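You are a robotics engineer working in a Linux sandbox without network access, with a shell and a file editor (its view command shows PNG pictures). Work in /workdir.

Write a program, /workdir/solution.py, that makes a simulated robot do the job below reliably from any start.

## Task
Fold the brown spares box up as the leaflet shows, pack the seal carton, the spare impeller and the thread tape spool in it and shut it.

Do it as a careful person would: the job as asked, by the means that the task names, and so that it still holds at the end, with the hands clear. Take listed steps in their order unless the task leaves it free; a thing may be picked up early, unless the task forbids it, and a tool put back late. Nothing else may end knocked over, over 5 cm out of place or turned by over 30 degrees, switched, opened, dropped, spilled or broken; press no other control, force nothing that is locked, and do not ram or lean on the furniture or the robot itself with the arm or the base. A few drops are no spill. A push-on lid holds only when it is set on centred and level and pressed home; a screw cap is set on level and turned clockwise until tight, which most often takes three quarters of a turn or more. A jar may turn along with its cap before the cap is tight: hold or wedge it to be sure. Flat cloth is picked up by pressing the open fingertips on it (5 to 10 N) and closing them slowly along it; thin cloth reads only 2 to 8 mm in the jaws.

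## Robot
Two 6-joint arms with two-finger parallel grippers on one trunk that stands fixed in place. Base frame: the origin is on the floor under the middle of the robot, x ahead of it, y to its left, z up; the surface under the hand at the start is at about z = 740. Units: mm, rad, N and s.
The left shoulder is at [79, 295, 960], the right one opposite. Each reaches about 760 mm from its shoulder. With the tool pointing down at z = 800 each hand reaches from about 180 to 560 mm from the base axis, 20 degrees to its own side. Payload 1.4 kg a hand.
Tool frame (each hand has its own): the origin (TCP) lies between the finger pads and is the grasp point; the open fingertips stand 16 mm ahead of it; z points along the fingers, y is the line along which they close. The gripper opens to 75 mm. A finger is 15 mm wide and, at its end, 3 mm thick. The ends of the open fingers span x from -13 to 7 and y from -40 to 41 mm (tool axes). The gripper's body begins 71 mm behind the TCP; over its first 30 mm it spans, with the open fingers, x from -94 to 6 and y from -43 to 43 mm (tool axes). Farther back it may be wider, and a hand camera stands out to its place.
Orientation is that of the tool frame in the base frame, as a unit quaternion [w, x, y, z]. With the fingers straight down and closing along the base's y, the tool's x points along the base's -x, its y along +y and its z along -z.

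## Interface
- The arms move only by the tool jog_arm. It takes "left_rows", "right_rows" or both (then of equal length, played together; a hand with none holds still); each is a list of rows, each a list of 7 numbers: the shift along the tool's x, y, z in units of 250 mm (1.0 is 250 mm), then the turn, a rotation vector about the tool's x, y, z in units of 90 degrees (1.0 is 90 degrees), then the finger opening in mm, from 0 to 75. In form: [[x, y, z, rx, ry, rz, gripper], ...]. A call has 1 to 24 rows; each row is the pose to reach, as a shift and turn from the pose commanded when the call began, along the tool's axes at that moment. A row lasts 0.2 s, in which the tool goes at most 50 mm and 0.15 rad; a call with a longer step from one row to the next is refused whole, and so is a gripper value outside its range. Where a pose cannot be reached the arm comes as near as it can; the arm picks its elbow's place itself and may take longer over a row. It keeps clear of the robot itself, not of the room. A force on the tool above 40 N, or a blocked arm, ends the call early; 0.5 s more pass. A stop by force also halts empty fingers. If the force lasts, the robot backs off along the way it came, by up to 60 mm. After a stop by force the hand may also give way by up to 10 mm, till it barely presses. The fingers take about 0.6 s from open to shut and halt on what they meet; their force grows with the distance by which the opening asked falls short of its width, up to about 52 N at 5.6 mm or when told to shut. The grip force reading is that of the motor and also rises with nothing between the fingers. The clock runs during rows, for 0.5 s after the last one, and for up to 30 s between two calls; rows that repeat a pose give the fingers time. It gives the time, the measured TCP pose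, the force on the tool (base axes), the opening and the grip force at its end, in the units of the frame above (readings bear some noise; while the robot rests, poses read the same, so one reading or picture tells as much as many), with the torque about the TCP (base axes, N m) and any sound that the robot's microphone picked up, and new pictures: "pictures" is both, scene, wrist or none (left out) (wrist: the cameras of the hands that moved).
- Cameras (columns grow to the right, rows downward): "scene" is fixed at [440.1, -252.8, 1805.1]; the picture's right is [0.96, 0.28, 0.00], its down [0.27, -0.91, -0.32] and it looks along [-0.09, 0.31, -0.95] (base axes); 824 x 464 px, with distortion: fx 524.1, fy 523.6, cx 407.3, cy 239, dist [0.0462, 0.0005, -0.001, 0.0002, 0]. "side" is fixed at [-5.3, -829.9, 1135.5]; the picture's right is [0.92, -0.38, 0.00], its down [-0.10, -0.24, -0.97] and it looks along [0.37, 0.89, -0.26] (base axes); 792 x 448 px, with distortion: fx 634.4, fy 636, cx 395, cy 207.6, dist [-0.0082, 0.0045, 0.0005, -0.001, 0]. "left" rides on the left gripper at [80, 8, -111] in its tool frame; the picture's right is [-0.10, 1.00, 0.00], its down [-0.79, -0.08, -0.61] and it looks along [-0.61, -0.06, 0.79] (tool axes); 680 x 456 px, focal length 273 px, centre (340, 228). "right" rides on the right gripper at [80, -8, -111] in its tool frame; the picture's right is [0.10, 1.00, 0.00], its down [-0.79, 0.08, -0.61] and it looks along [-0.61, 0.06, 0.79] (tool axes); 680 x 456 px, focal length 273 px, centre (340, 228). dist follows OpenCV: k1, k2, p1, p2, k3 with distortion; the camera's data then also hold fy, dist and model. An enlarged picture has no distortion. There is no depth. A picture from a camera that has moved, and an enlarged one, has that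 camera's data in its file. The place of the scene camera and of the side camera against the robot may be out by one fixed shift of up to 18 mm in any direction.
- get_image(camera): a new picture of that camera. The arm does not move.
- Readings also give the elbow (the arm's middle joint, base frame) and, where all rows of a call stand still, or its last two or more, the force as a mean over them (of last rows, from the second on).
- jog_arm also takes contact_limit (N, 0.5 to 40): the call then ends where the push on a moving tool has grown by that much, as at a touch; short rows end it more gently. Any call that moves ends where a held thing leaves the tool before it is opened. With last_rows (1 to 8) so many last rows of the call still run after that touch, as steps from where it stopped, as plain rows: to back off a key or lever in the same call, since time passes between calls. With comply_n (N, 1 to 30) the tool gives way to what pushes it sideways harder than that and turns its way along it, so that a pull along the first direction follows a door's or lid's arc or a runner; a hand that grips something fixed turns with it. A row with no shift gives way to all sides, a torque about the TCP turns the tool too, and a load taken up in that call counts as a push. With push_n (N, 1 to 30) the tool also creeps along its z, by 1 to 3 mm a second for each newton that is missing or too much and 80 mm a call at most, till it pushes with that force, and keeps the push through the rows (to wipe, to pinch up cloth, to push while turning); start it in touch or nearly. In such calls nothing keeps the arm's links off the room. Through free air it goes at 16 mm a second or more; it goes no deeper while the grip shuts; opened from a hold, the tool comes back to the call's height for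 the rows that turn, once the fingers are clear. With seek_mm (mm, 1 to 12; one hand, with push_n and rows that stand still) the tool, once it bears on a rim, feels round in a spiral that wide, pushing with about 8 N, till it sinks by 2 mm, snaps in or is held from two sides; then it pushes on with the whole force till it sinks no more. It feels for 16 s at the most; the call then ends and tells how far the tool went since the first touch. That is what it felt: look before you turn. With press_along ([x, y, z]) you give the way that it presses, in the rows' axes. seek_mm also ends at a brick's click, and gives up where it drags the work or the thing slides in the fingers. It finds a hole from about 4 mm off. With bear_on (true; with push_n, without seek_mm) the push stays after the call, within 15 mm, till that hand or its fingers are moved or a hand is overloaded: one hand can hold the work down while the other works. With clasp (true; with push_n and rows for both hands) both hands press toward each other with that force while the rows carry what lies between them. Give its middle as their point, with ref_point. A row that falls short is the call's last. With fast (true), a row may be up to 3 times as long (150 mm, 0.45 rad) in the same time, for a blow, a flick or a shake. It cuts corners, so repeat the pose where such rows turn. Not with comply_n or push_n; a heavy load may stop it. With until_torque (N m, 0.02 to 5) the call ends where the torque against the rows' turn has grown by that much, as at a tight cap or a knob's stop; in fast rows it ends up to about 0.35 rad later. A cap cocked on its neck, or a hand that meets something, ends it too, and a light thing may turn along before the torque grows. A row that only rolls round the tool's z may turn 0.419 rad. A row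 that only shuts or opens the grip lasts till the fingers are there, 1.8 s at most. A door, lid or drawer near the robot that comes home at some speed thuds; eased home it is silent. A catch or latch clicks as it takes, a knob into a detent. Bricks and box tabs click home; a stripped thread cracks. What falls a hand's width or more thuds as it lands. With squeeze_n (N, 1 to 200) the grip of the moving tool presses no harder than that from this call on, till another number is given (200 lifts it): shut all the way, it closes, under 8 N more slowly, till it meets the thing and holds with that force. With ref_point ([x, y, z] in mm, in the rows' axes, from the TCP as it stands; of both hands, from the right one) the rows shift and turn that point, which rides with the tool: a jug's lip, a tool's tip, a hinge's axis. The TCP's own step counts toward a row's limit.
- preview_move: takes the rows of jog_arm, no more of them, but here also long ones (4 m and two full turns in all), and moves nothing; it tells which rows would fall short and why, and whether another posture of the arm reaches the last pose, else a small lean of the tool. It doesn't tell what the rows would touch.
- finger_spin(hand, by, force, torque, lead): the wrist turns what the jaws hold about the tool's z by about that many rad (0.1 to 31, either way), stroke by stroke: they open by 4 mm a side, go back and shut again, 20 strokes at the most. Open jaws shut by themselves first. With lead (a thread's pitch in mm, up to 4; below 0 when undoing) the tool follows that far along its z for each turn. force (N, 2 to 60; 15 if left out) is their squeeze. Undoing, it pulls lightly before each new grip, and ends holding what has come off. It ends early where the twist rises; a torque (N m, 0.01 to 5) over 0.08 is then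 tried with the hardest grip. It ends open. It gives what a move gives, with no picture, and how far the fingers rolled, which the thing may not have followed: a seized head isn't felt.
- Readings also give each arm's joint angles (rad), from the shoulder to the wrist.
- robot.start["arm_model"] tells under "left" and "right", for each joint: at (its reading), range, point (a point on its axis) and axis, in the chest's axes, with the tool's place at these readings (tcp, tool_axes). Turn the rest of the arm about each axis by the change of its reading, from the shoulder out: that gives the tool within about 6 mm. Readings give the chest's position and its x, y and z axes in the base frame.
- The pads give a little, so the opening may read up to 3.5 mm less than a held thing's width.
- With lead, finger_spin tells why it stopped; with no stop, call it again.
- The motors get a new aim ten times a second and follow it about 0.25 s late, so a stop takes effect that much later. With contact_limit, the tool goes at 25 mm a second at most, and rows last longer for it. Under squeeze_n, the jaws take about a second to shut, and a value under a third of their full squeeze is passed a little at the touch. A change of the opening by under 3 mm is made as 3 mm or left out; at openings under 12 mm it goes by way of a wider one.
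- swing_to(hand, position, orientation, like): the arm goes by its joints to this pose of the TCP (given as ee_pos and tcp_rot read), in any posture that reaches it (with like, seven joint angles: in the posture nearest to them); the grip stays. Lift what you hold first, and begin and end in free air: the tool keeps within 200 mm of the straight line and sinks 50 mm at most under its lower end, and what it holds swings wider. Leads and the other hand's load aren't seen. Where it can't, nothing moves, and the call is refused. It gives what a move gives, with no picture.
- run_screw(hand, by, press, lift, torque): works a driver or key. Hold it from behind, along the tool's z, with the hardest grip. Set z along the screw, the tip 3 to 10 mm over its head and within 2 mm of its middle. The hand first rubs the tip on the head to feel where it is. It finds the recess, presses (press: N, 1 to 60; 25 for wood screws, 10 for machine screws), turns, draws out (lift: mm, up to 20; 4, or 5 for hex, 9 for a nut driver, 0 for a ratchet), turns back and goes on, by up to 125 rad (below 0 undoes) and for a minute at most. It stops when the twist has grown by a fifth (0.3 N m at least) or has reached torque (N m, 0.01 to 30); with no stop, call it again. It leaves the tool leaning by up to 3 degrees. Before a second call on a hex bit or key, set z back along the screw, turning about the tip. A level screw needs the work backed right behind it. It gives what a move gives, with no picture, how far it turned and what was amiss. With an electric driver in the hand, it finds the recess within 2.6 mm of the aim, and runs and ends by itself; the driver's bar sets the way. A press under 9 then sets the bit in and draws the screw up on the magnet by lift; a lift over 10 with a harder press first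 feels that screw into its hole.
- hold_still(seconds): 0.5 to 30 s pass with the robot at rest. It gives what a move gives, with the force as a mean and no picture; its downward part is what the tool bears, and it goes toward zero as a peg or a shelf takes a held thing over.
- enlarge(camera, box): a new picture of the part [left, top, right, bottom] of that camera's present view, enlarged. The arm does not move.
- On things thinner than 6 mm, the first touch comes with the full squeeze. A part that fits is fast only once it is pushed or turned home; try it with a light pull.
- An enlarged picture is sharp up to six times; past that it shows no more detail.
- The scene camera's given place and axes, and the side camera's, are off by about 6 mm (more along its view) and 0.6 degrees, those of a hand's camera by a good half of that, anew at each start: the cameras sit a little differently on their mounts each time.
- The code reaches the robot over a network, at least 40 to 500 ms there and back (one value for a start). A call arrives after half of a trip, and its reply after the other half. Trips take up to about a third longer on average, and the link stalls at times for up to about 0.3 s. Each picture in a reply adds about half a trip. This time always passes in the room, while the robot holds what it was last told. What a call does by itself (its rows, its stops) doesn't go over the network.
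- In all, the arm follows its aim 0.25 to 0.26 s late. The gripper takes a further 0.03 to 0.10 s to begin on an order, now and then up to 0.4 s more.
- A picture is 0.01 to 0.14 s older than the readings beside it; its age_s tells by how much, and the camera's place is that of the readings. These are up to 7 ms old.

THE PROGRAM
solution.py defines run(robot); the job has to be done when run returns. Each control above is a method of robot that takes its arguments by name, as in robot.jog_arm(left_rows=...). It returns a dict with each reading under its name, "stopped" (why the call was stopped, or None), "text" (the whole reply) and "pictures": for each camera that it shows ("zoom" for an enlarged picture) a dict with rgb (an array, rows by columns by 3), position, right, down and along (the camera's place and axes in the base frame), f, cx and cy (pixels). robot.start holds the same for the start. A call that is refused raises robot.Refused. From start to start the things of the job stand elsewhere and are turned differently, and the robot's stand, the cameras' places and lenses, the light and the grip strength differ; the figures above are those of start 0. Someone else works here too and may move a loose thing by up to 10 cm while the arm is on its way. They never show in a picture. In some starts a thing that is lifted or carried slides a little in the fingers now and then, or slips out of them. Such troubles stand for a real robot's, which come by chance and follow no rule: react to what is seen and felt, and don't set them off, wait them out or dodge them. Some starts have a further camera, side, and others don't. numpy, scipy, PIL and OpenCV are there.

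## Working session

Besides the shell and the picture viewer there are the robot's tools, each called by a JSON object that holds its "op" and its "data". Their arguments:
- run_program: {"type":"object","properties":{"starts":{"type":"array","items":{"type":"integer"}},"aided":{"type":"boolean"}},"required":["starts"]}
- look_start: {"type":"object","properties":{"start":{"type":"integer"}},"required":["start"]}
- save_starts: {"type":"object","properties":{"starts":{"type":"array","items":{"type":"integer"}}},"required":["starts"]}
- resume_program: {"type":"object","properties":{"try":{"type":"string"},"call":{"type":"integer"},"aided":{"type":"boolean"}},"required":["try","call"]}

Start 0 reads:
time: 0.0
left_ee_pos: [331.6, 216.1, 990.3]
left_tcp_rot: [0.004, 0.0, 1.0, 0.003]
left_wrist_force: [0.5, 0.0, 0.3]
left_moment: [0.03, 0.0, 0.02]
left_finger_gap: 75.0
left_gripper_force: 0.1
left_joint angles: [0.262, 0.202, 0.0, 1.559, 1.374, 1.576, 0.264]
left_elbow: [131.1, 280.9, 1218.9]
right_ee_pos: [282.4, -436.6, 1001.1]
right_tcp_rot: [0.002, 0.003, 1.0, -0.006]
right_wrist_force: [-0.3, 0.0, 0.1]
right_moment: [0.01, 0.02, 0.0]
right_finger_gap: 75.0
right_gripper_force: 0.1
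right_joint angles: [-0.468, 0.098, 0.0, 1.639, 1.396, 1.581, -0.463]
right_elbow: [101.1, -321.1, 1222.9]
chest position: [0.1, -0.0, 959.8]
chest axes: [[1.0, 0.0, 0.0], [0.0, 1.0, 0.0], [0.0, 0.0, 1.0]]
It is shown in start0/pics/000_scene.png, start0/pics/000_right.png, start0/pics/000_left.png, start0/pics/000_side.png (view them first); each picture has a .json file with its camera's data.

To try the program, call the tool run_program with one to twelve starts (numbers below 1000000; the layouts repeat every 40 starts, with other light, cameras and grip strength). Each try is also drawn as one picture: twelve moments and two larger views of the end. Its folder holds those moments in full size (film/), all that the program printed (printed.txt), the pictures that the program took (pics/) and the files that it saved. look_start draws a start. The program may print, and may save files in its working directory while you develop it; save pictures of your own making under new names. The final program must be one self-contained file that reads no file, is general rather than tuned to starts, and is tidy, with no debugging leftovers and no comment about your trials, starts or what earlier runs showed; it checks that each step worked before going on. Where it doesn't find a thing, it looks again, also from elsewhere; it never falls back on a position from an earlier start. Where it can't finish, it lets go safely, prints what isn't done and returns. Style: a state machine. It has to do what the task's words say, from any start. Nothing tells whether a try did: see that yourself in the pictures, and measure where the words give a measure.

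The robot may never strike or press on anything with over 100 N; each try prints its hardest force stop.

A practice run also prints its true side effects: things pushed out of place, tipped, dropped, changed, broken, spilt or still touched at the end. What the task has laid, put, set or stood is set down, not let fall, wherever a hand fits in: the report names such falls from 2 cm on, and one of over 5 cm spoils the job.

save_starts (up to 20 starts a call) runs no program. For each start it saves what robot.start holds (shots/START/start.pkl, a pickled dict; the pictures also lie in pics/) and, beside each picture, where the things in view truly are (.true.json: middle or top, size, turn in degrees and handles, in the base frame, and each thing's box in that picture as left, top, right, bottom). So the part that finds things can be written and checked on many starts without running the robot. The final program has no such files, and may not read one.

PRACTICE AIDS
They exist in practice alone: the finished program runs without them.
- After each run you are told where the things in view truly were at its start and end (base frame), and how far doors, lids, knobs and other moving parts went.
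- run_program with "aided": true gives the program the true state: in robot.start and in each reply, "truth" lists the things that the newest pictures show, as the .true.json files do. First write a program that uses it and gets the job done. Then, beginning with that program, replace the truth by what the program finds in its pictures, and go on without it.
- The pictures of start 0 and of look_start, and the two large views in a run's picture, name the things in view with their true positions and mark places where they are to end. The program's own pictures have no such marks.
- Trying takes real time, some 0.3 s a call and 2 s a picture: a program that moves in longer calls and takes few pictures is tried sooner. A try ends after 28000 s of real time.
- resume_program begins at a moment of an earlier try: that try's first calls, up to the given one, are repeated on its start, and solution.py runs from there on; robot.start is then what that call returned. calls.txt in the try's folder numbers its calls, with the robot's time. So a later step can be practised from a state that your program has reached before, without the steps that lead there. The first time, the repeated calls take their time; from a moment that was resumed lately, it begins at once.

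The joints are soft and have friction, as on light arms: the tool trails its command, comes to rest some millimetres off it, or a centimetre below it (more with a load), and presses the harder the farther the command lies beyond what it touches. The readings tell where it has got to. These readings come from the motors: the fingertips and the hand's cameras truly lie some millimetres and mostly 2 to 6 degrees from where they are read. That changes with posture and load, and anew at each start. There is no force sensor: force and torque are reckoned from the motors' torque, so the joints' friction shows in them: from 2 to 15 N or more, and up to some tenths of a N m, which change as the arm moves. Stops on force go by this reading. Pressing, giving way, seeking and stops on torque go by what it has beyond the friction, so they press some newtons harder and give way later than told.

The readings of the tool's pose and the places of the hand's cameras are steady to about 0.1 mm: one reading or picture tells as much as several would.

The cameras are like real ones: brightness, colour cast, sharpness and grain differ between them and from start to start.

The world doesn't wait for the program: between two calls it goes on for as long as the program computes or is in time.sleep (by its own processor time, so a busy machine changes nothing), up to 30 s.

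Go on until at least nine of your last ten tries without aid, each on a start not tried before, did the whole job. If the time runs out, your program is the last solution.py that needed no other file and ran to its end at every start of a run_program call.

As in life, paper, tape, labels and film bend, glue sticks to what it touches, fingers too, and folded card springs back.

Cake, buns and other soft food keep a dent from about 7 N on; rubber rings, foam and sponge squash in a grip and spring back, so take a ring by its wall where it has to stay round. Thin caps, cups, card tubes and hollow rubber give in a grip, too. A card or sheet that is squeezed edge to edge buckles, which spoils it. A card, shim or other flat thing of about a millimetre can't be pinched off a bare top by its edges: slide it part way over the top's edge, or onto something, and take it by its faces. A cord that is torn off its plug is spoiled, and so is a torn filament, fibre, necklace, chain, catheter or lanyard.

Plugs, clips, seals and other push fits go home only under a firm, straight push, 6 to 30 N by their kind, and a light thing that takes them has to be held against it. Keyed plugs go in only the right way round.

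```bash
cd /workdir; ls -laR . | head -60; nproc; free -g; python3 -c "import cv2, numpy, scipy; print(cv2.__version__, numpy.__version__, scipy.__version__)"; pip list 2>/dev/null
```

```text
.:
total 16
drwxr-xr-x  4 agent agent 4096 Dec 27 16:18 .
drwxr-xr-x 22 root  root  4096 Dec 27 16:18 ..
drwxr-xr-x  2 agent agent 4096 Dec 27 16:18 pics
drwxr-xr-x  3 agent agent 4096 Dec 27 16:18 start0

./pics:
total 8
drwxr-xr-x 2 agent agent 4096 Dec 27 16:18 .
drwxr-xr-x 4 agent agent 4096 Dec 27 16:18 ..

./start0:
total 12
drwxr-xr-x 3 agent agent 4096 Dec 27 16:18 .
drwxr-xr-x 4 agent agent 4096 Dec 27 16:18 ..
drwxr-xr-x 2 agent agent 4096 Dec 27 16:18 pics

./start0/pics:
total 1916
drwxr-xr-x 2 agent agent   4096 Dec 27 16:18 .
drwxr-xr-x 3 agent agent   4096 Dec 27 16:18 ..
-rw-r--r-- 1 agent agent    195 Jan  1  1970 000_left.json
-rw-r--r-- 1 agent agent 478505 Jan  1  1970 000_left.png
-rw-r--r-- 1 agent agent    195 Jan  1  1970 000_right.json
-rw-r--r-- 1 agent agent 441939 Jan  1  1970 000_right.png
-rw-r--r-- 1 agent agent    273 Jan  1  1970 000_scene.json
-rw-r--r-- 1 agent agent 596739 Jan  1  1970 000_scene.png
-rw-r--r-- 1 agent agent    273 Jan  1  1970 000_side.json
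-rw-r--r-- 1 agent agent 415195 Jan  1  1970 000_side.png
2
               total        used        free      shared  buff/cache   available
Mem:               3           0           3           0           0           3
Swap:              0           0           0
4.12.0 2.3.5 1.16.1
```

View /workdir/start0/pics/000_scene.png

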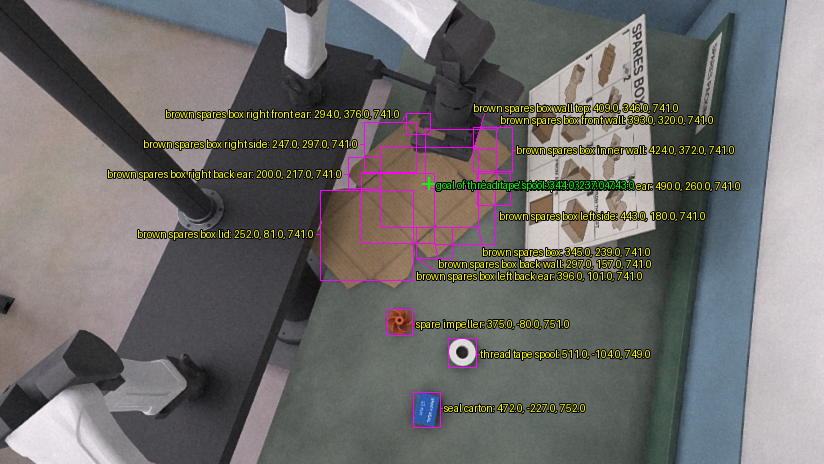

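View /workdir/start0/pics/000_right.png

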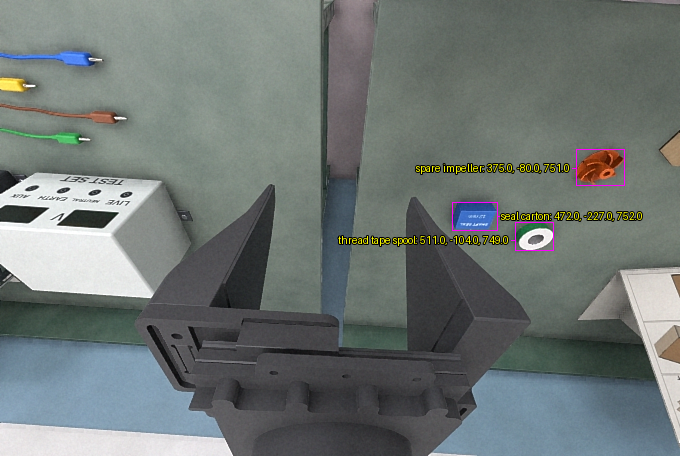

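View /workdir/start0/pics/000_left.png

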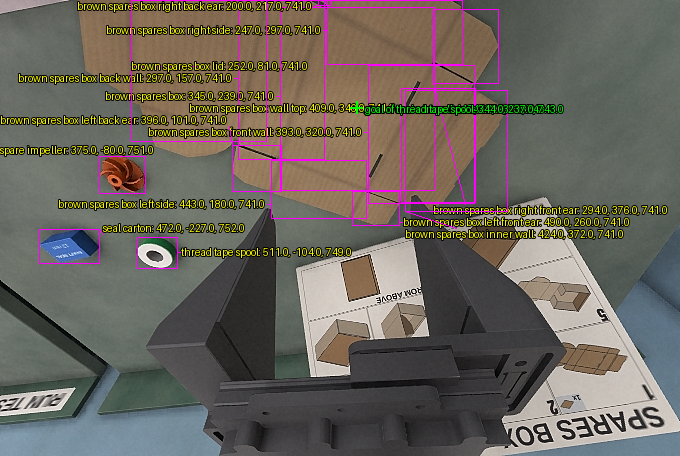

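View /workdir/start0/pics/000_side.png

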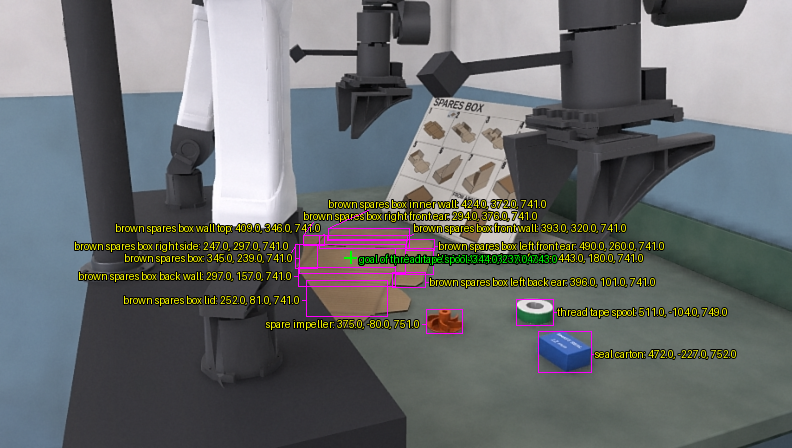

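{"op": "save_starts", "data": {"starts": [0,1,2,3,4,5,6,7,8,9,10,11,12,13,14,15,16,17,18,19]}}

```text
shots/0: start.pkl, pics/000_scene.true.json, pics/000_right.true.json, pics/000_left.true.json, pics/000_side.true.json
shots/1: start.pkl, pics/000_scene.true.json, pics/000_right.true.json, pics/000_left.true.json, pics/000_side.true.json
shots/2: start.pkl, pics/000_scene.true.json, pics/000_right.true.json, pics/000_left.true.json, pics/000_side.true.json
shots/3: start.pkl, pics/000_scene.true.json, pics/000_right.true.json, pics/000_left.true.json, pics/000_side.true.json
shots/4: start.pkl, pics/000_scene.true.json, pics/000_right.true.json, pics/000_left.true.json, pics/000_side.true.json
shots/5: start.pkl, pics/000_scene.true.json, pics/000_right.true.json, pics/000_left.true.json, pics/000_side.true.json
shots/6: start.pkl, pics/000_scene.true.json, pics/000_right.true.json, pics/000_left.true.json, pics/000_side.true.json
shots/7: start.pkl, pics/000_scene.true.json, pics/000_right.true.json, pics/000_left.true.json, pics/000_side.true.json
shots/8: start.pkl, pics/000_scene.true.json, pics/000_right.true.json, pics/000_left.true.json, pics/000_side.true.json
shots/9: start.pkl, pics/000_scene.true.json, pics/000_right.true.json, pics/000_left.true.json, pics/000_side.true.json
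shots/10: start.pkl, pics/000_scene.true.json, pics/000_right.true.json, pics/000_left.true.json, pics/000_side.true.json
shots/11: start.pkl, pics/000_scene.true.json, pics/000_right.true.json, pics/000_left.true.json, pics/000_side.true.json
shots/12: start.pkl, pics/000_scene.true.json, pics/000_right.true.json, pics/000_left.true.json, pics/000_side.true.json
shots/13: start.pkl, pics/000_scene.true.json, pics/000_right.true.json, pics/000_left.true.json, pics/000_side.true.json
shots/14: start.pkl, pics/000_scene.true.json, pics/000_right.true.json, pics/000_left.true.json, pics/000_side.true.json
shots/15: start.pkl, pics/000_scene.true.json, pics/000_right.true.json, pics/000_left.true.json, pics/000_side.true.json
shots/16: start.pkl, pics/000_scene.true.json, pics/000_right.true.json, pics/000_left.true.json, pics/000_side.true.json
shots/17: start.pkl, pics/000_scene.true.json, pics/000_right.true.json, pics/000_left.true.json, pics/000_side.true.json
shots/18: start.pkl, pics/000_scene.true.json, pics/000_right.true.json, pics/000_left.true.json, pics/000_side.true.json
shots/19: start.pkl, pics/000_scene.true.json, pics/000_right.true.json, pics/000_left.true.json, pics/000_side.true.json
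```

```bash
cd /workdir; cat start0/pics/*.json; ls shots/0 shots/0/pics; cat shots/0/pics/*scene*.true.json
```

```text
{"position": [250.0, 223.7, 1100.2], "right": [0.0965, 0.9954, 0.0051], "down": [0.7823, -0.079, 0.6178], "along": [0.6154, -0.0556, -0.7863], "f": 273.4, "cx": 340.0, "cy": 228.0, "age_s": 0.03}{"position": [201.2, -442.2, 1111.9], "right": [-0.0928, 0.9956, -0.0128], "down": [0.7849, 0.0811, 0.6143], "along": [0.6126, 0.047, -0.789], "f": 273.4, "cx": 340.0, "cy": 228.0, "age_s": 0.05}{"position": [440.1, -252.8, 1805.1], "right": [0.9586, 0.2849, 0.0], "down": [0.2699, -0.9083, -0.3197], "along": [-0.0911, 0.3064, -0.9475], "f": 524.1, "cx": 407.3, "cy": 239.0, "fy": 523.6, "dist": [0.0462, 0.0005, -0.001, 0.0002, 0], "model": "radial", "age_s": 0.031}{"position": [-5.3, -829.9, 1135.5], "right": [0.9236, -0.3833, 0.0], "down": [-0.0994, -0.2396, -0.9658], "along": [0.3701, 0.892, -0.2594], "f": 634.4, "cx": 395.0, "cy": 207.6, "fy": 636.0, "dist": [-0.0082, 0.0045, 0.0005, -0.001, 0], "model": "radial", "age_s": 0.049}shots/0:
pics
start.pkl

shots/0/pics:
000_left.json
000_left.png
000_left.true.json
000_right.json
000_right.png
000_right.true.json
000_scene.json
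000_scene.png
000_scene.true.json
000_side.json
000_side.png
000_side.true.json
{"time_s": 0.0, "things": [{"name": "brown spares box", "centre": [345.0, 239.0, 741.0], "size": [173.0, 133.0, 3.0], "yaw": 149.0, "tilt": 0, "foot_top_z": [740.0, 743.0], "box": [380, 147, 478, 227]}, {"name": "seal carton", "centre": [472.0, -227.0, 752.0], "size": [55.0, 40.0, 24.0], "yaw": -85.0, "tilt": 0, "foot_top_z": [740.0, 764.0], "box": [413, 392, 440, 427]}, {"name": "brown spares box inside", "top": [344.0, 237.0, 743.0], "size": [146.0, 96.0], "yaw": 149.0}, {"name": "spare impeller", "centre": [375.0, -80.0, 751.0], "size": [52.0, 52.0, 22.0], "yaw": -164.0, "tilt": 0, "foot_top_z": [740.0, 762.0], "box": [387, 309, 412, 335]}, {"name": "thread tape spool", "centre": [511.0, -104.0, 749.0], "size": [54.0, 54.0, 18.0], "yaw": 95.0, "tilt": 0, "foot_top_z": [740.0, 758.0], "box": [448, 338, 476, 367]}, {"name": "brown spares box back wall", "centre": [297.0, 157.0, 741.0], "moves": "turns", "axis": [-0.86, 0.51, 0.0], "pivot": [311.0, 181.0, 741.0], "now": -0.0, "shut_open": [90.0, 0.0], "box": [361, 173, 434, 243]}, {"name": "brown spares box right side", "centre": [247.0, 297.0, 741.0], "moves": "turns", "axis": [0.51, 0.86, 0.0], "pivot": [271.0, 283.0, 741.0], "now": -0.0, "shut_open": [90.0, 0.0], "box": [364, 122, 416, 172]}, {"name": "brown spares box front wall", "centre": [393.0, 320.0, 741.0], "moves": "turns", "axis": [0.86, -0.51, 0.0], "pivot": [379.0, 296.0, 741.0], "now": -0.0, "shut_open": [90.0, 0.0], "box": [425, 129, 496, 188]}, {"name": "brown spares box left side", "centre": [443.0, 180.0, 741.0], "moves": "turns", "axis": [-0.51, -0.86, 0.0], "pivot": [420.0, 195.0, 741.0], "now": -0.0, "shut_open": [90.0, 0.0], "box": [434, 189, 495, 244]}, {"name": "brown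 spares box right back ear", "centre": [200.0, 217.0, 741.0], "handles": [[192.0, 195.0, 741.0]], "moves": "turns", "axis": [-0.86, 0.51, 0.0], "pivot": [214.0, 243.0, 741.0], "now": 0.0, "shut_open": [90.0, 0.0], "box": [348, 157, 380, 188]}, {"name": "brown spares box left back ear", "centre": [396.0, 101.0, 741.0], "handles": [[375.0, 87.0, 741.0]], "moves": "turns", "axis": [-0.86, 0.51, 0.0], "pivot": [412.0, 126.0, 741.0], "now": 0.0, "shut_open": [90.0, 0.0], "box": [416, 227, 452, 258]}, {"name": "brown spares box wall top", "centre": [409.0, 346.0, 741.0], "moves": "turns", "axis": [0.86, -0.51, 0.0], "pivot": [407.0, 343.0, 741.0], "now": -0.0, "shut_open": [90.0, 0.0], "box": [473, 149, 496, 171]}, {"name": "brown spares box lid", "centre": [252.0, 81.0, 741.0], "moves": "turns", "axis": [-0.86, 0.51, 0.0], "pivot": [283.0, 134.0, 741.0], "now": -0.0, "shut_open": [90.0, 0.0], "box": [320, 190, 413, 280]}, {"name": "brown spares box right front ear", "centre": [294.0, 376.0, 741.0], "handles": [[309.0, 394.0, 741.0]], "moves": "turns", "axis": [0.86, -0.51, 0.0], "pivot": [279.0, 351.0, 741.0], "now": -0.0, "shut_open": [90.0, 0.0], "box": [406, 113, 430, 134]}, {"name": "brown spares box left front ear", "centre": [490.0, 260.0, 741.0], "handles": [[493.0, 285.0, 741.0]], "moves": "turns", "axis": [0.86, -0.51, 0.0], "pivot": [476.0, 235.0, 741.0], "now": -0.0, "shut_open": [90.0, 0.0], "box": [477, 173, 510, 205]}, {"name": "brown spares box inner wall", "centre": [424.0, 372.0, 741.0], "handles": [[434.0, 389.0, 741.0]], "moves": "turns", "axis": [0.86, -0.51, 0.0], "pivot": [411.0, 349.0, 741.0], "now": -0.0, "shut_open": [90.0, 0.0], "box": [473, 127, 512, 171]}]}
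```

```bash
cd /workdir; cat > summ.py <<'E'
import json,pickle,glob,sys
import numpy as np
for s in range(40):
    try: t=json.load(open(f'shots/{s}/pics/000_scene.true.json'))
    except: continue
    d={x['name']:x for x in t['things']}
    st=pickle.load(open(f'shots/{s}/start.pkl','rb'))
    b=d['brown spares box']
    print(s,'box',b['centre'],b['size'],b['yaw'],'| in',d['brown spares box inside']['size'],'|',[(n[:4],d[n]['centre'],d[n]['size'],d[n]['yaw']) for n in ['seal carton','spare impeller','thread tape spool'] if n in d], list(st['pictures']), [n for n in d if not n.startswith('brown') and n not in ['seal carton','spare impeller','thread tape spool']])
st=pickle.load(open(f'shots/0/start.pkl','rb'))
for k,v in st.items():
    if k!='pictures': print(k,v)
print({k:(v if k!='rgb' else v.shape) for k,v in st['pictures']['scene'].items()})
E
python3 summ.py
python3 -c "
import cv2,numpy as np
ims=[cv2.resize(cv2.imread(f'shots/{s}/pics/000_scene.png'),(618,348)) for s in range(12)]
cv2.imwrite('m.png',np.vstack([np.hstack(ims[i*3:i*3+3]) for i in range(4)]))"
```

```text
0 box [345.0, 239.0, 741.0] [173.0, 133.0, 3.0] 149.0 | in [146.0, 96.0] | [('seal', [472.0, -227.0, 752.0], [55.0, 40.0, 24.0], -85.0), ('spar', [375.0, -80.0, 751.0], [52.0, 52.0, 22.0], -164.0), ('thre', [511.0, -104.0, 749.0], [54.0, 54.0, 18.0], 95.0)] ['scene', 'right', 'left', 'side'] []
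1 box [460.0, 70.0, 741.0] [173.0, 133.0, 3.0] 3.0 | in [146.0, 96.0] | [('seal', [306.0, -259.0, 752.0], [55.0, 40.0, 24.0], -40.0), ('spar', [434.0, -185.0, 751.0], [52.0, 52.0, 22.0], -19.0), ('thre', [574.0, -170.0, 749.0], [54.0, 54.0, 18.0], -33.0)] ['scene', 'right', 'left', 'side'] []
2 box [474.0, 76.0, 741.0] [173.0, 133.0, 3.0] 25.0 | in [146.0, 96.0] | [('seal', [387.0, -149.0, 752.0], [55.0, 40.0, 24.0], 52.0), ('spar', [560.0, -182.0, 751.0], [52.0, 52.0, 22.0], 113.0), ('thre', [431.0, -344.0, 749.0], [54.0, 54.0, 18.0], 14.0)] ['scene', 'right', 'left', 'side'] []
3 box [381.0, 243.0, 741.0] [173.0, 133.0, 3.0] 158.0 | in [146.0, 96.0] | [('seal', [512.0, 16.0, 752.0], [55.0, 40.0, 24.0], 56.0), ('spar', [319.0, -114.0, 751.0], [52.0, 52.0, 22.0], -46.0), ('thre', [477.0, -163.0, 749.0], [54.0, 54.0, 18.0], -96.0)] ['scene', 'right', 'left', 'side'] []
4 box [525.0, 82.0, 741.0] [173.0, 133.0, 3.0] 18.0 | in [146.0, 96.0] | [('seal', [351.0, -108.0, 752.0], [55.0, 40.0, 24.0], 77.0), ('spar', [495.0, -154.0, 751.0], [52.0, 52.0, 22.0], -84.0), ('thre', [377.0, -282.0, 749.0], [54.0, 54.0, 18.0], -39.0)] ['scene', 'right', 'left', 'side'] []
5 box [397.0, -76.0, 741.0] [173.0, 133.0, 3.0] -30.0 | in [146.0, 96.0] | [('seal', [563.0, -234.0, 752.0], [55.0, 40.0, 24.0], -163.0), ('spar', [564.0, -322.0, 751.0], [52.0, 52.0, 22.0], 50.0), ('thre', [379.0, -316.0, 749.0], [54.0, 54.0, 18.0], -14.0)] ['scene', 'right', 'left', 'side'] []
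6 box [446.0, 248.0, 741.0] [173.0, 133.0, 3.0] 149.0 | in [146.0, 96.0] | [('seal', [429.0, -142.0, 752.0], [55.0, 40.0, 24.0], 148.0), ('spar', [524.0, -93.0, 751.0], [52.0, 52.0, 22.0], -35.0), ('thre', [310.0, -111.0, 749.0], [54.0, 54.0, 18.0], -91.0)] ['scene', 'right', 'left', 'side'] []
7 box [479.0, 142.0, 741.0] [173.0, 133.0, 3.0] -1.0 | in [146.0, 96.0] | [('seal', [356.0, -176.0, 752.0], [55.0, 40.0, 24.0], -174.0), ('spar', [417.0, -258.0, 751.0], [52.0, 52.0, 22.0], 35.0), ('thre', [559.0, -146.0, 749.0], [54.0, 54.0, 18.0], 149.0)] ['scene', 'right', 'left', 'side'] []
8 box [289.0, 144.0, 741.0] [173.0, 133.0, 3.0] -2.0 | in [146.0, 96.0] | [('seal', [404.0, -82.0, 752.0], [55.0, 40.0, 24.0], -87.0), ('spar', [283.0, -108.0, 751.0], [52.0, 52.0, 22.0], 29.0), ('thre', [533.0, -60.0, 749.0], [54.0, 54.0, 18.0], 134.0)] ['scene', 'right', 'left', 'side'] ['leaflet']
9 box [478.0, -11.0, 741.0] [173.0, 133.0, 3.0] -10.0 | in [146.0, 96.0] | [('seal', [544.0, -282.0, 752.0], [55.0, 40.0, 24.0], 18.0), ('spar', [428.0, -281.0, 751.0], [52.0, 52.0, 22.0], -50.0), ('thre', [641.0, -167.0, 749.0], [54.0, 54.0, 18.0], -95.0)] ['scene', 'right', 'left', 'side'] []
10 box [392.0, -16.0, 741.0] [173.0, 133.0, 3.0] 45.0 | in [146.0, 96.0] | [('seal', [253.0, -260.0, 752.0], [55.0, 40.0, 24.0], 23.0), ('spar', [469.0, -253.0, 751.0], [52.0, 52.0, 22.0], -74.0), ('thre', [620.0, -203.0, 749.0], [54.0, 54.0, 18.0], -129.0)] ['scene', 'right', 'left', 'side'] []
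11 box [313.0, 235.0, 741.0] [173.0, 133.0, 3.0] -1.0 | in [146.0, 96.0] | [('seal', [301.0, -77.0, 752.0], [55.0, 40.0, 24.0], -96.0), ('spar', [355.0, -182.0, 751.0], [52.0, 52.0, 22.0], 112.0), ('thre', [480.0, -58.0, 749.0], [54.0, 54.0, 18.0], -35.0)] ['scene', 'right', 'left', 'side'] []
12 box [494.0, 212.0, 741.0] [173.0, 133.0, 3.0] -156.0 | in [146.0, 96.0] | [('seal', [372.0, -157.0, 752.0], [55.0, 40.0, 24.0], -131.0), ('spar', [493.0, -242.0, 751.0], [52.0, 52.0, 22.0], 109.0), ('thre', [380.0, -46.0, 749.0], [54.0, 54.0, 18.0], 3.0)] ['scene', 'right', 'left', 'side'] []
13 box [406.0, 45.0, 741.0] [173.0, 133.0, 3.0] 13.0 | in [146.0, 96.0] | [('seal', [405.0, -351.0, 752.0], [55.0, 40.0, 24.0], 149.0), ('spar', [544.0, -158.0, 751.0], [52.0, 52.0, 22.0], 3.0), ('thre', [392.0, -239.0, 749.0], [54.0, 54.0, 18.0], 73.0)] ['scene', 'right', 'left', 'side'] []
14 box [439.0, 138.0, 741.0] [173.0, 133.0, 3.0] -22.0 | in [146.0, 96.0] | [('seal', [588.0, -73.0, 752.0], [55.0, 40.0, 24.0], -12.0), ('spar', [418.0, -307.0, 751.0], [52.0, 52.0, 22.0], 178.0), ('thre', [494.0, -139.0, 749.0], [54.0, 54.0, 18.0], 44.0)] ['scene', 'right', 'left', 'side'] []
15 box [422.0, 42.0, 741.0] [173.0, 133.0, 3.0] 34.0 | in [146.0, 96.0] | [('seal', [326.0, -178.0, 752.0], [55.0, 40.0, 24.0], -99.0), ('spar', [545.0, -195.0, 751.0], [52.0, 52.0, 22.0], -108.0), ('thre', [392.0, -341.0, 749.0], [54.0, 54.0, 18.0], 55.0)] ['scene', 'right', 'left', 'side'] []
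16 box [467.0, 157.0, 741.0] [173.0, 133.0, 3.0] -9.0 | in [146.0, 96.0] | [('seal', [424.0, -114.0, 752.0], [55.0, 40.0, 24.0], -102.0), ('spar', [623.0, -53.0, 751.0], [52.0, 52.0, 22.0], -101.0), ('thre', [578.0, -142.0, 749.0], [54.0, 54.0, 18.0], 11.0)] ['scene', 'right', 'left', 'side'] []
17 box [501.0, 168.0, 741.0] [173.0, 133.0, 3.0] 6.0 | in [146.0, 96.0] | [('seal', [492.0, -160.0, 752.0], [55.0, 40.0, 24.0], -97.0), ('spar', [474.0, -79.0, 751.0], [52.0, 52.0, 22.0], -96.0), ('thre', [711.0, -24.0, 749.0], [54.0, 54.0, 18.0], -173.0)] ['scene', 'right', 'left', 'side'] []
18 box [420.0, 259.0, 741.0] [173.0, 133.0, 3.0] -4.0 | in [146.0, 96.0] | [('seal', [406.0, 11.0, 752.0], [55.0, 40.0, 24.0], 30.0), ('spar', [557.0, -11.0, 751.0], [52.0, 52.0, 22.0], -172.0), ('thre', [622.0, -150.0, 749.0], [54.0, 54.0, 18.0], 175.0)] ['scene', 'right', 'left', 'side'] []
19 box [459.0, 92.0, 741.0] [173.0, 133.0, 3.0] 2.0 | in [146.0, 96.0] | [('seal', [427.0, -164.0, 752.0], [55.0, 40.0, 24.0], -15.0), ('spar', [626.0, -105.0, 751.0], [52.0, 52.0, 22.0], -11.0), ('thre', [395.0, -289.0, 749.0], [54.0, 54.0, 18.0], 159.0)] ['scene', 'right', 'left', 'side'] []
stopped None
text time: 0.0
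left_ee_pos: [331.6, 216.1, 990.3]
left_tcp_rot: [0.004, 0.0, 1.0, 0.003]
left_wrist_force: [0.5, 0.0, 0.3]
left_moment: [0.03, 0.0, 0.02]
left_finger_gap: 75.0
left_gripper_force: 0.1
left_joint angles: [0.262, 0.202, 0.0, 1.559, 1.374, 1.576, 0.264]
left_elbow: [131.1, 280.9, 1218.9]
right_ee_pos: [282.4, -436.6, 1001.1]
right_tcp_rot: [0.002, 0.003, 1.0, -0.006]
right_wrist_force: [-0.3, 0.0, 0.1]
right_moment: [0.01, 0.02, 0.0]
right_finger_gap: 75.0
right_gripper_force: 0.1
right_joint angles: [-0.468, 0.098, 0.0, 1.639, 1.396, 1.581, -0.463]
right_elbow: [101.1, -321.1, 1222.9]
chest position: [0.1, -0.0, 959.8]
chest axes: [[1.0, 0.0, 0.0], [0.0, 1.0, 0.0], [0.0, 0.0, 1.0]]
time 0.0
left_ee_pos [331.6, 216.1, 990.3]
left_tcp_rot [0.004, 0.0, 1.0, 0.003]
left_wrist_force [0.5, 0.0, 0.3]
left_moment [0.03, 0.0, 0.02]
left_finger_gap 75.0
left_gripper_force 0.1
left_joint angles [0.262, 0.202, 0.0, 1.559, 1.374, 1.576, 0.264]
left_elbow [131.1, 280.9, 1218.9]
right_ee_pos [282.4, -436.6, 1001.1]
right_tcp_rot [0.002, 0.003, 1.0, -0.006]
right_wrist_force [-0.3, 0.0, 0.1]
right_moment [0.01, 0.02, 0.0]
right_finger_gap 75.0
right_gripper_force 0.1
right_joint angles [-0.468, 0.098, 0.0, 1.639, 1.396, 1.581, -0.463]
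right_elbow [101.1, -321.1, 1222.9]
chest position [0.1, -0.0, 959.8]
chest axes [[1.0, 0.0, 0.0], [0.0, 1.0, 0.0], [0.0, 0.0, 1.0]]
arm_model {'left': {'at': [0.2625, 0.20316, 0.0, 1.55875, 1.37375, 1.5769, 0.26285], 'range': [[-2.58309, 3.01942], [-1.53589, 2.05949], [0.0, 0.0], [0.03491, 3.05433], [-1.53589, 1.53589], [0.03491, 3.10669], [-2.05949, 2.05949]], 'point': [[60.0, 300.0, -40.9], [79.3, 294.8, 0.0], [79.3, 294.8, 0.0], [130.8, 281.0, 258.6], [374.1, 215.6, 270.9], [412.6, 205.2, 197.1], [374.7, 215.6, 161.6]], 'axis': [[0.0, 0.0, -1.0], [0.2595, 0.9657, 0.0], [0.0, 0.0, 0.0], [0.2595, 0.9657, 0.0], [0.2595, 0.9657, 0.0], [0.9657, -0.2595, 0.0058], [-0.0072, -0.0044, 1.0]], 'slides': [False, False, False, False, False, False, False], 'tcp': [331.7, 216.2, 30.3], 'tool_axes': [[-1.0, -0.0004, -0.0072], [-0.0004, 1.0, 0.0044], [0.0072, 0.0044, -1.0]]}, 'right': {'at': [-0.46845, 0.09809, 0.0, 1.63799, 1.39679, 1.58057, -0.46321], 'range': [[-2.58309, 3.01942], [-1.53589, 2.05949], [0.0, 0.0], [0.03491, 3.05433], [-1.53589, 1.53589], [0.03491, 3.10669], [-2.05949, 2.05949]], 'point': [[60.0, -300.0, -40.9], [77.9, -309.0, 0.0], [77.9, -309.0, 0.0], [100.9, -320.7, 262.7], [325.4, -434.2, 281.6], [361.2, -452.4, 207.9], [326.0, -435.0, 172.3]], 'axis': [[0.0, 0.0, 1.0], [0.4515, 0.8923, 0.0], [0.0, 0.0, 0.0], [0.4515, 0.8923, 0.0], [0.4515, 0.8923, 0.0], [-0.8923, 0.4515, -0.0086], [0.0033, -0.0125, -0.9999]], 'slides': [False, False, False, False, False, False, False], 'tcp': [282.5, -436.4, 41.2], 'tool_axes': [[-1.0, 0.0052, -0.0034], [0.0052, 0.9999, -0.0125], [0.0033, -0.0125, -0.9999]]}}
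{'position': array([ 440.1, -252.8, 1805.1]), 'right': array([0.9586, 0.2849, 0.    ]), 'down': array([ 0.2699, -0.9083, -0.3197]), 'along': array([-0.0911,  0.3064, -0.9475]), 'f': 524.1, 'cx': 407.3, 'cy': 239.0, 'fy': 523.6, 'dist': array([ 0.0462,  0.0005, -0.001 ,  0.0002,  0.    ]), 'model': 'radial', 'age_s': 0.031, 'rgb': (464, 824, 3)}
```

View /workdir/m.png

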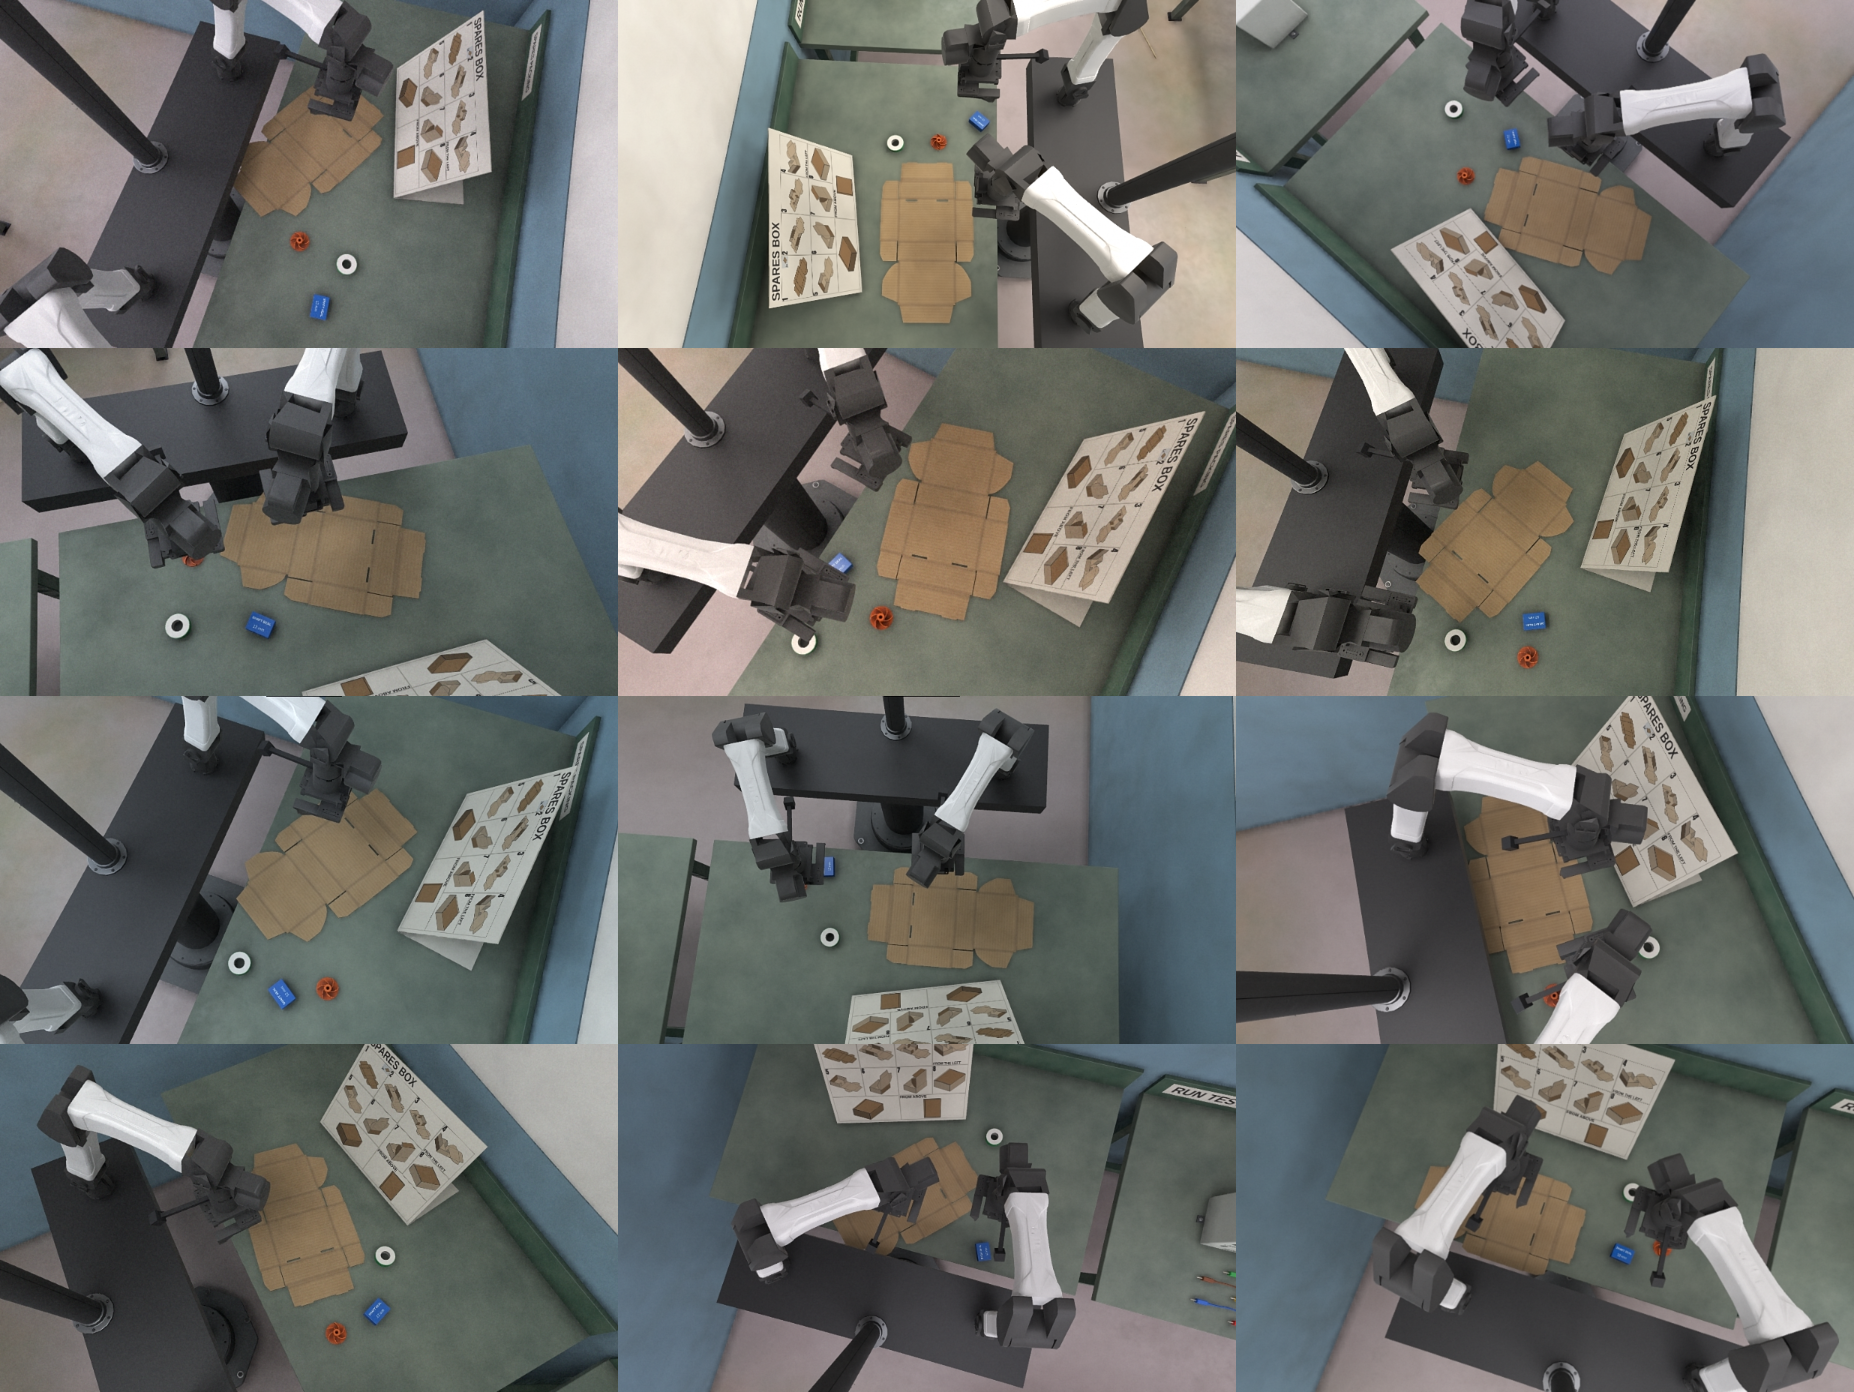

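{"op": "save_starts", "data": {"starts": [20,21,22,23,24,25,26,27,28,29,30,31,32,33,34,35,36,37,38,39]}}

```text
shots/20: start.pkl, pics/000_scene.true.json, pics/000_right.true.json, pics/000_left.true.json, pics/000_side.true.json
shots/21: start.pkl, pics/000_scene.true.json, pics/000_right.true.json, pics/000_left.true.json, pics/000_side.true.json
shots/22: start.pkl, pics/000_scene.true.json, pics/000_right.true.json, pics/000_left.true.json, pics/000_side.true.json
shots/23: start.pkl, pics/000_scene.true.json, pics/000_right.true.json, pics/000_left.true.json, pics/000_side.true.json
shots/24: start.pkl, pics/000_scene.true.json, pics/000_right.true.json, pics/000_left.true.json, pics/000_side.true.json
shots/25: start.pkl, pics/000_scene.true.json, pics/000_right.true.json, pics/000_left.true.json, pics/000_side.true.json
shots/26: start.pkl, pics/000_scene.true.json, pics/000_right.true.json, pics/000_left.true.json, pics/000_side.true.json
shots/27: start.pkl, pics/000_scene.true.json, pics/000_right.true.json, pics/000_left.true.json, pics/000_side.true.json
shots/28: start.pkl, pics/000_scene.true.json, pics/000_right.true.json, pics/000_left.true.json, pics/000_side.true.json
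shots/29: start.pkl, pics/000_scene.true.json, pics/000_right.true.json, pics/000_left.true.json, pics/000_side.true.json
shots/30: start.pkl, pics/000_scene.true.json, pics/000_right.true.json, pics/000_left.true.json, pics/000_side.true.json
shots/31: start.pkl, pics/000_scene.true.json, pics/000_right.true.json, pics/000_left.true.json, pics/000_side.true.json
shots/32: start.pkl, pics/000_scene.true.json, pics/000_right.true.json, pics/000_left.true.json, pics/000_side.true.json
shots/33: start.pkl, pics/000_scene.true.json, pics/000_right.true.json, pics/000_left.true.json, pics/000_side.true.json
shots/34: start.pkl, pics/000_scene.true.json, pics/000_right.true.json, pics/000_left.true.json, pics/000_side.true.json
shots/35: start.pkl, pics/000_scene.true.json, pics/000_right.true.json, pics/000_left.true.json, pics/000_side.true.json
shots/36: start.pkl, pics/000_scene.true.json, pics/000_right.true.json, pics/000_left.true.json, pics/000_side.true.json
shots/37: start.pkl, pics/000_scene.true.json, pics/000_right.true.json, pics/000_left.true.json, pics/000_side.true.json
shots/38: start.pkl, pics/000_scene.true.json, pics/000_right.true.json, pics/000_left.true.json, pics/000_side.true.json
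shots/39: start.pkl, pics/000_scene.true.json, pics/000_right.true.json, pics/000_left.true.json, pics/000_side.true.json
```

```bash
cd /workdir; python3 summ.py | sed -n 21,40p | cut -c1-260; cat > solution.py <<'E'
import numpy as np, cv2
def run(robot):
    def z(cam, box, name):
        r = robot.enlarge(camera=cam, box=box)
        p = r['pictures']['zoom']
        print(name, p['rgb'].shape, p['f'])
        cv2.imwrite(name+'.png', p['rgb'][:, :, ::-1])
    z('scene', [500, 80, 800, 340], 'z_all')
    z('scene', [640, 80, 800, 220], 'z_a')
    z('scene', [580, 200, 740, 340], 'z_b')
    z('scene', [520, 110, 680, 250], 'z_c')
    z('scene', [330, 90, 550, 370], 'z_box')
    z('side', [300, 40, 600, 260], 'z_side')
    print(dir(robot))
E
```

```text
20 box [404.0, 52.0, 741.0] [173.0, 133.0, 3.0] -30.0 | in [146.0, 96.0] | [('seal', [444.0, -282.0, 752.0], [55.0, 40.0, 24.0], -57.0), ('spar', [439.0, -189.0, 751.0], [52.0, 52.0, 22.0], -46.0), ('thre', [626.0, -231.0, 749.0], [54.0, 54.0, 18.0], 117.0)] [
21 box [356.0, 90.0, 741.0] [173.0, 133.0, 3.0] -17.0 | in [146.0, 96.0] | [('seal', [531.0, -127.0, 752.0], [55.0, 40.0, 24.0], 56.0), ('spar', [320.0, -154.0, 751.0], [52.0, 52.0, 22.0], -41.0), ('thre', [411.0, -160.0, 749.0], [54.0, 54.0, 18.0], -79.0)] ['
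22 box [375.0, 21.0, 741.0] [173.0, 133.0, 3.0] 53.0 | in [146.0, 96.0] | [('seal', [209.0, -237.0, 752.0], [55.0, 40.0, 24.0], 107.0), ('spar', [352.0, -373.0, 751.0], [52.0, 52.0, 22.0], -49.0), ('thre', [541.0, -218.0, 749.0], [54.0, 54.0, 18.0], 7.0)] ['sc
23 box [446.0, 151.0, 741.0] [173.0, 133.0, 3.0] -26.0 | in [146.0, 96.0] | [('seal', [529.0, -100.0, 752.0], [55.0, 40.0, 24.0], -119.0), ('spar', [600.0, 0.0, 751.0], [52.0, 52.0, 22.0], -1.0), ('thre', [344.0, -114.0, 749.0], [54.0, 54.0, 18.0], 172.0)] ['s
24 box [374.0, 235.0, 741.0] [173.0, 133.0, 3.0] -156.0 | in [146.0, 96.0] | [('seal', [261.0, 5.0, 752.0], [55.0, 40.0, 24.0], 48.0), ('spar', [258.0, -147.0, 751.0], [52.0, 52.0, 22.0], -9.0), ('thre', [493.0, -109.0, 749.0], [54.0, 54.0, 18.0], 67.0)] ['sce
25 box [368.0, 178.0, 741.0] [173.0, 133.0, 3.0] -23.0 | in [146.0, 96.0] | [('seal', [419.0, -62.0, 752.0], [55.0, 40.0, 24.0], -112.0), ('spar', [338.0, -80.0, 751.0], [52.0, 52.0, 22.0], 173.0), ('thre', [380.0, -208.0, 749.0], [54.0, 54.0, 18.0], -115.0)] 
26 box [429.0, 34.0, 741.0] [173.0, 133.0, 3.0] 32.0 | in [146.0, 96.0] | [('seal', [426.0, -248.0, 752.0], [55.0, 40.0, 24.0], -145.0), ('spar', [584.0, -271.0, 751.0], [52.0, 52.0, 22.0], -156.0), ('thre', [306.0, -141.0, 749.0], [54.0, 54.0, 18.0], 119.0)] 
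27 box [356.0, 301.0, 741.0] [173.0, 133.0, 3.0] -19.0 | in [146.0, 96.0] | [('seal', [328.0, -12.0, 752.0], [55.0, 40.0, 24.0], 31.0), ('spar', [425.0, -43.0, 751.0], [52.0, 52.0, 22.0], -162.0), ('thre', [535.0, 109.0, 749.0], [54.0, 54.0, 18.0], 55.0)] ['sc
28 box [459.0, 97.0, 741.0] [173.0, 133.0, 3.0] -169.0 | in [146.0, 96.0] | [('seal', [373.0, -238.0, 752.0], [55.0, 40.0, 24.0], -49.0), ('spar', [699.0, -93.0, 751.0], [52.0, 52.0, 22.0], 86.0), ('thre', [667.0, -221.0, 749.0], [54.0, 54.0, 18.0], -90.0)] ['
29 box [522.0, 209.0, 741.0] [173.0, 133.0, 3.0] -172.0 | in [146.0, 96.0] | [('seal', [505.0, -199.0, 752.0], [55.0, 40.0, 24.0], -45.0), ('spar', [391.0, -98.0, 751.0], [52.0, 52.0, 22.0], -19.0), ('thre', [367.0, 20.0, 749.0], [54.0, 54.0, 18.0], -147.0)] [
30 box [515.0, 198.0, 741.0] [173.0, 133.0, 3.0] -156.0 | in [146.0, 96.0] | [('seal', [398.0, -28.0, 752.0], [55.0, 40.0, 24.0], 117.0), ('spar', [440.0, -151.0, 751.0], [52.0, 52.0, 22.0], -142.0), ('thre', [747.0, -68.0, 749.0], [54.0, 54.0, 18.0], 166.0)] 
31 box [516.0, 100.0, 741.0] [173.0, 133.0, 3.0] 34.0 | in [146.0, 96.0] | [('seal', [406.0, -158.0, 752.0], [55.0, 40.0, 24.0], -45.0), ('spar', [485.0, -219.0, 751.0], [52.0, 52.0, 22.0], -169.0), ('thre', [742.0, -187.0, 749.0], [54.0, 54.0, 18.0], 93.0)] [
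32 box [368.0, 140.0, 741.0] [173.0, 133.0, 3.0] -153.0 | in [146.0, 96.0] | [('seal', [254.0, -113.0, 752.0], [55.0, 40.0, 24.0], 16.0), ('spar', [467.0, -233.0, 751.0], [52.0, 52.0, 22.0], -27.0), ('thre', [358.0, -181.0, 749.0], [54.0, 54.0, 18.0], 152.0)] 
33 box [479.0, 44.0, 741.0] [173.0, 133.0, 3.0] 12.0 | in [146.0, 96.0] | [('seal', [344.0, -324.0, 752.0], [55.0, 40.0, 24.0], -89.0), ('spar', [305.0, -170.0, 751.0], [52.0, 52.0, 22.0], -68.0), ('thre', [520.0, -201.0, 749.0], [54.0, 54.0, 18.0], 76.0)] ['s
34 box [499.0, 176.0, 741.0] [173.0, 133.0, 3.0] -167.0 | in [146.0, 96.0] | [('seal', [339.0, -192.0, 752.0], [55.0, 40.0, 24.0], -75.0), ('spar', [602.0, -216.0, 751.0], [52.0, 52.0, 22.0], -63.0), ('thre', [447.0, -262.0, 749.0], [54.0, 54.0, 18.0], -169.0)
35 box [484.0, 274.0, 741.0] [173.0, 133.0, 3.0] 49.0 | in [146.0, 96.0] | [('seal', [416.0, -35.0, 752.0], [55.0, 40.0, 24.0], -28.0), ('spar', [607.0, -60.0, 751.0], [52.0, 52.0, 22.0], -7.0), ('thre', [617.0, 40.0, 749.0], [54.0, 54.0, 18.0], 120.0)] ['scen
36 box [487.0, 154.0, 741.0] [173.0, 133.0, 3.0] 36.0 | in [146.0, 96.0] | [('seal', [619.0, -72.0, 752.0], [55.0, 40.0, 24.0], 78.0), ('spar', [430.0, -107.0, 751.0], [52.0, 52.0, 22.0], -66.0), ('thre', [615.0, -207.0, 749.0], [54.0, 54.0, 18.0], 60.0)] ['sc
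37 box [450.0, 50.0, 741.0] [173.0, 133.0, 3.0] 27.0 | in [146.0, 96.0] | [('seal', [604.0, -244.0, 752.0], [55.0, 40.0, 24.0], 80.0), ('spar', [487.0, -196.0, 751.0], [52.0, 52.0, 22.0], -57.0), ('thre', [328.0, -241.0, 749.0], [54.0, 54.0, 18.0], -134.0)] ['
38 box [458.0, 189.0, 741.0] [173.0, 133.0, 3.0] 173.0 | in [146.0, 96.0] | [('seal', [455.0, -198.0, 752.0], [55.0, 40.0, 24.0], -165.0), ('spar', [343.0, -190.0, 751.0], [52.0, 52.0, 22.0], -73.0), ('thre', [672.0, -174.0, 749.0], [54.0, 54.0, 18.0], 162.0)]
39 box [456.0, 173.0, 741.0] [173.0, 133.0, 3.0] 8.0 | in [146.0, 96.0] | [('seal', [354.0, -123.0, 752.0], [55.0, 40.0, 24.0], 108.0), ('spar', [515.0, -71.0, 751.0], [52.0, 52.0, 22.0], 11.0), ('thre', [687.0, -180.0, 749.0], [54.0, 54.0, 18.0], 145.0)] ['sc
```

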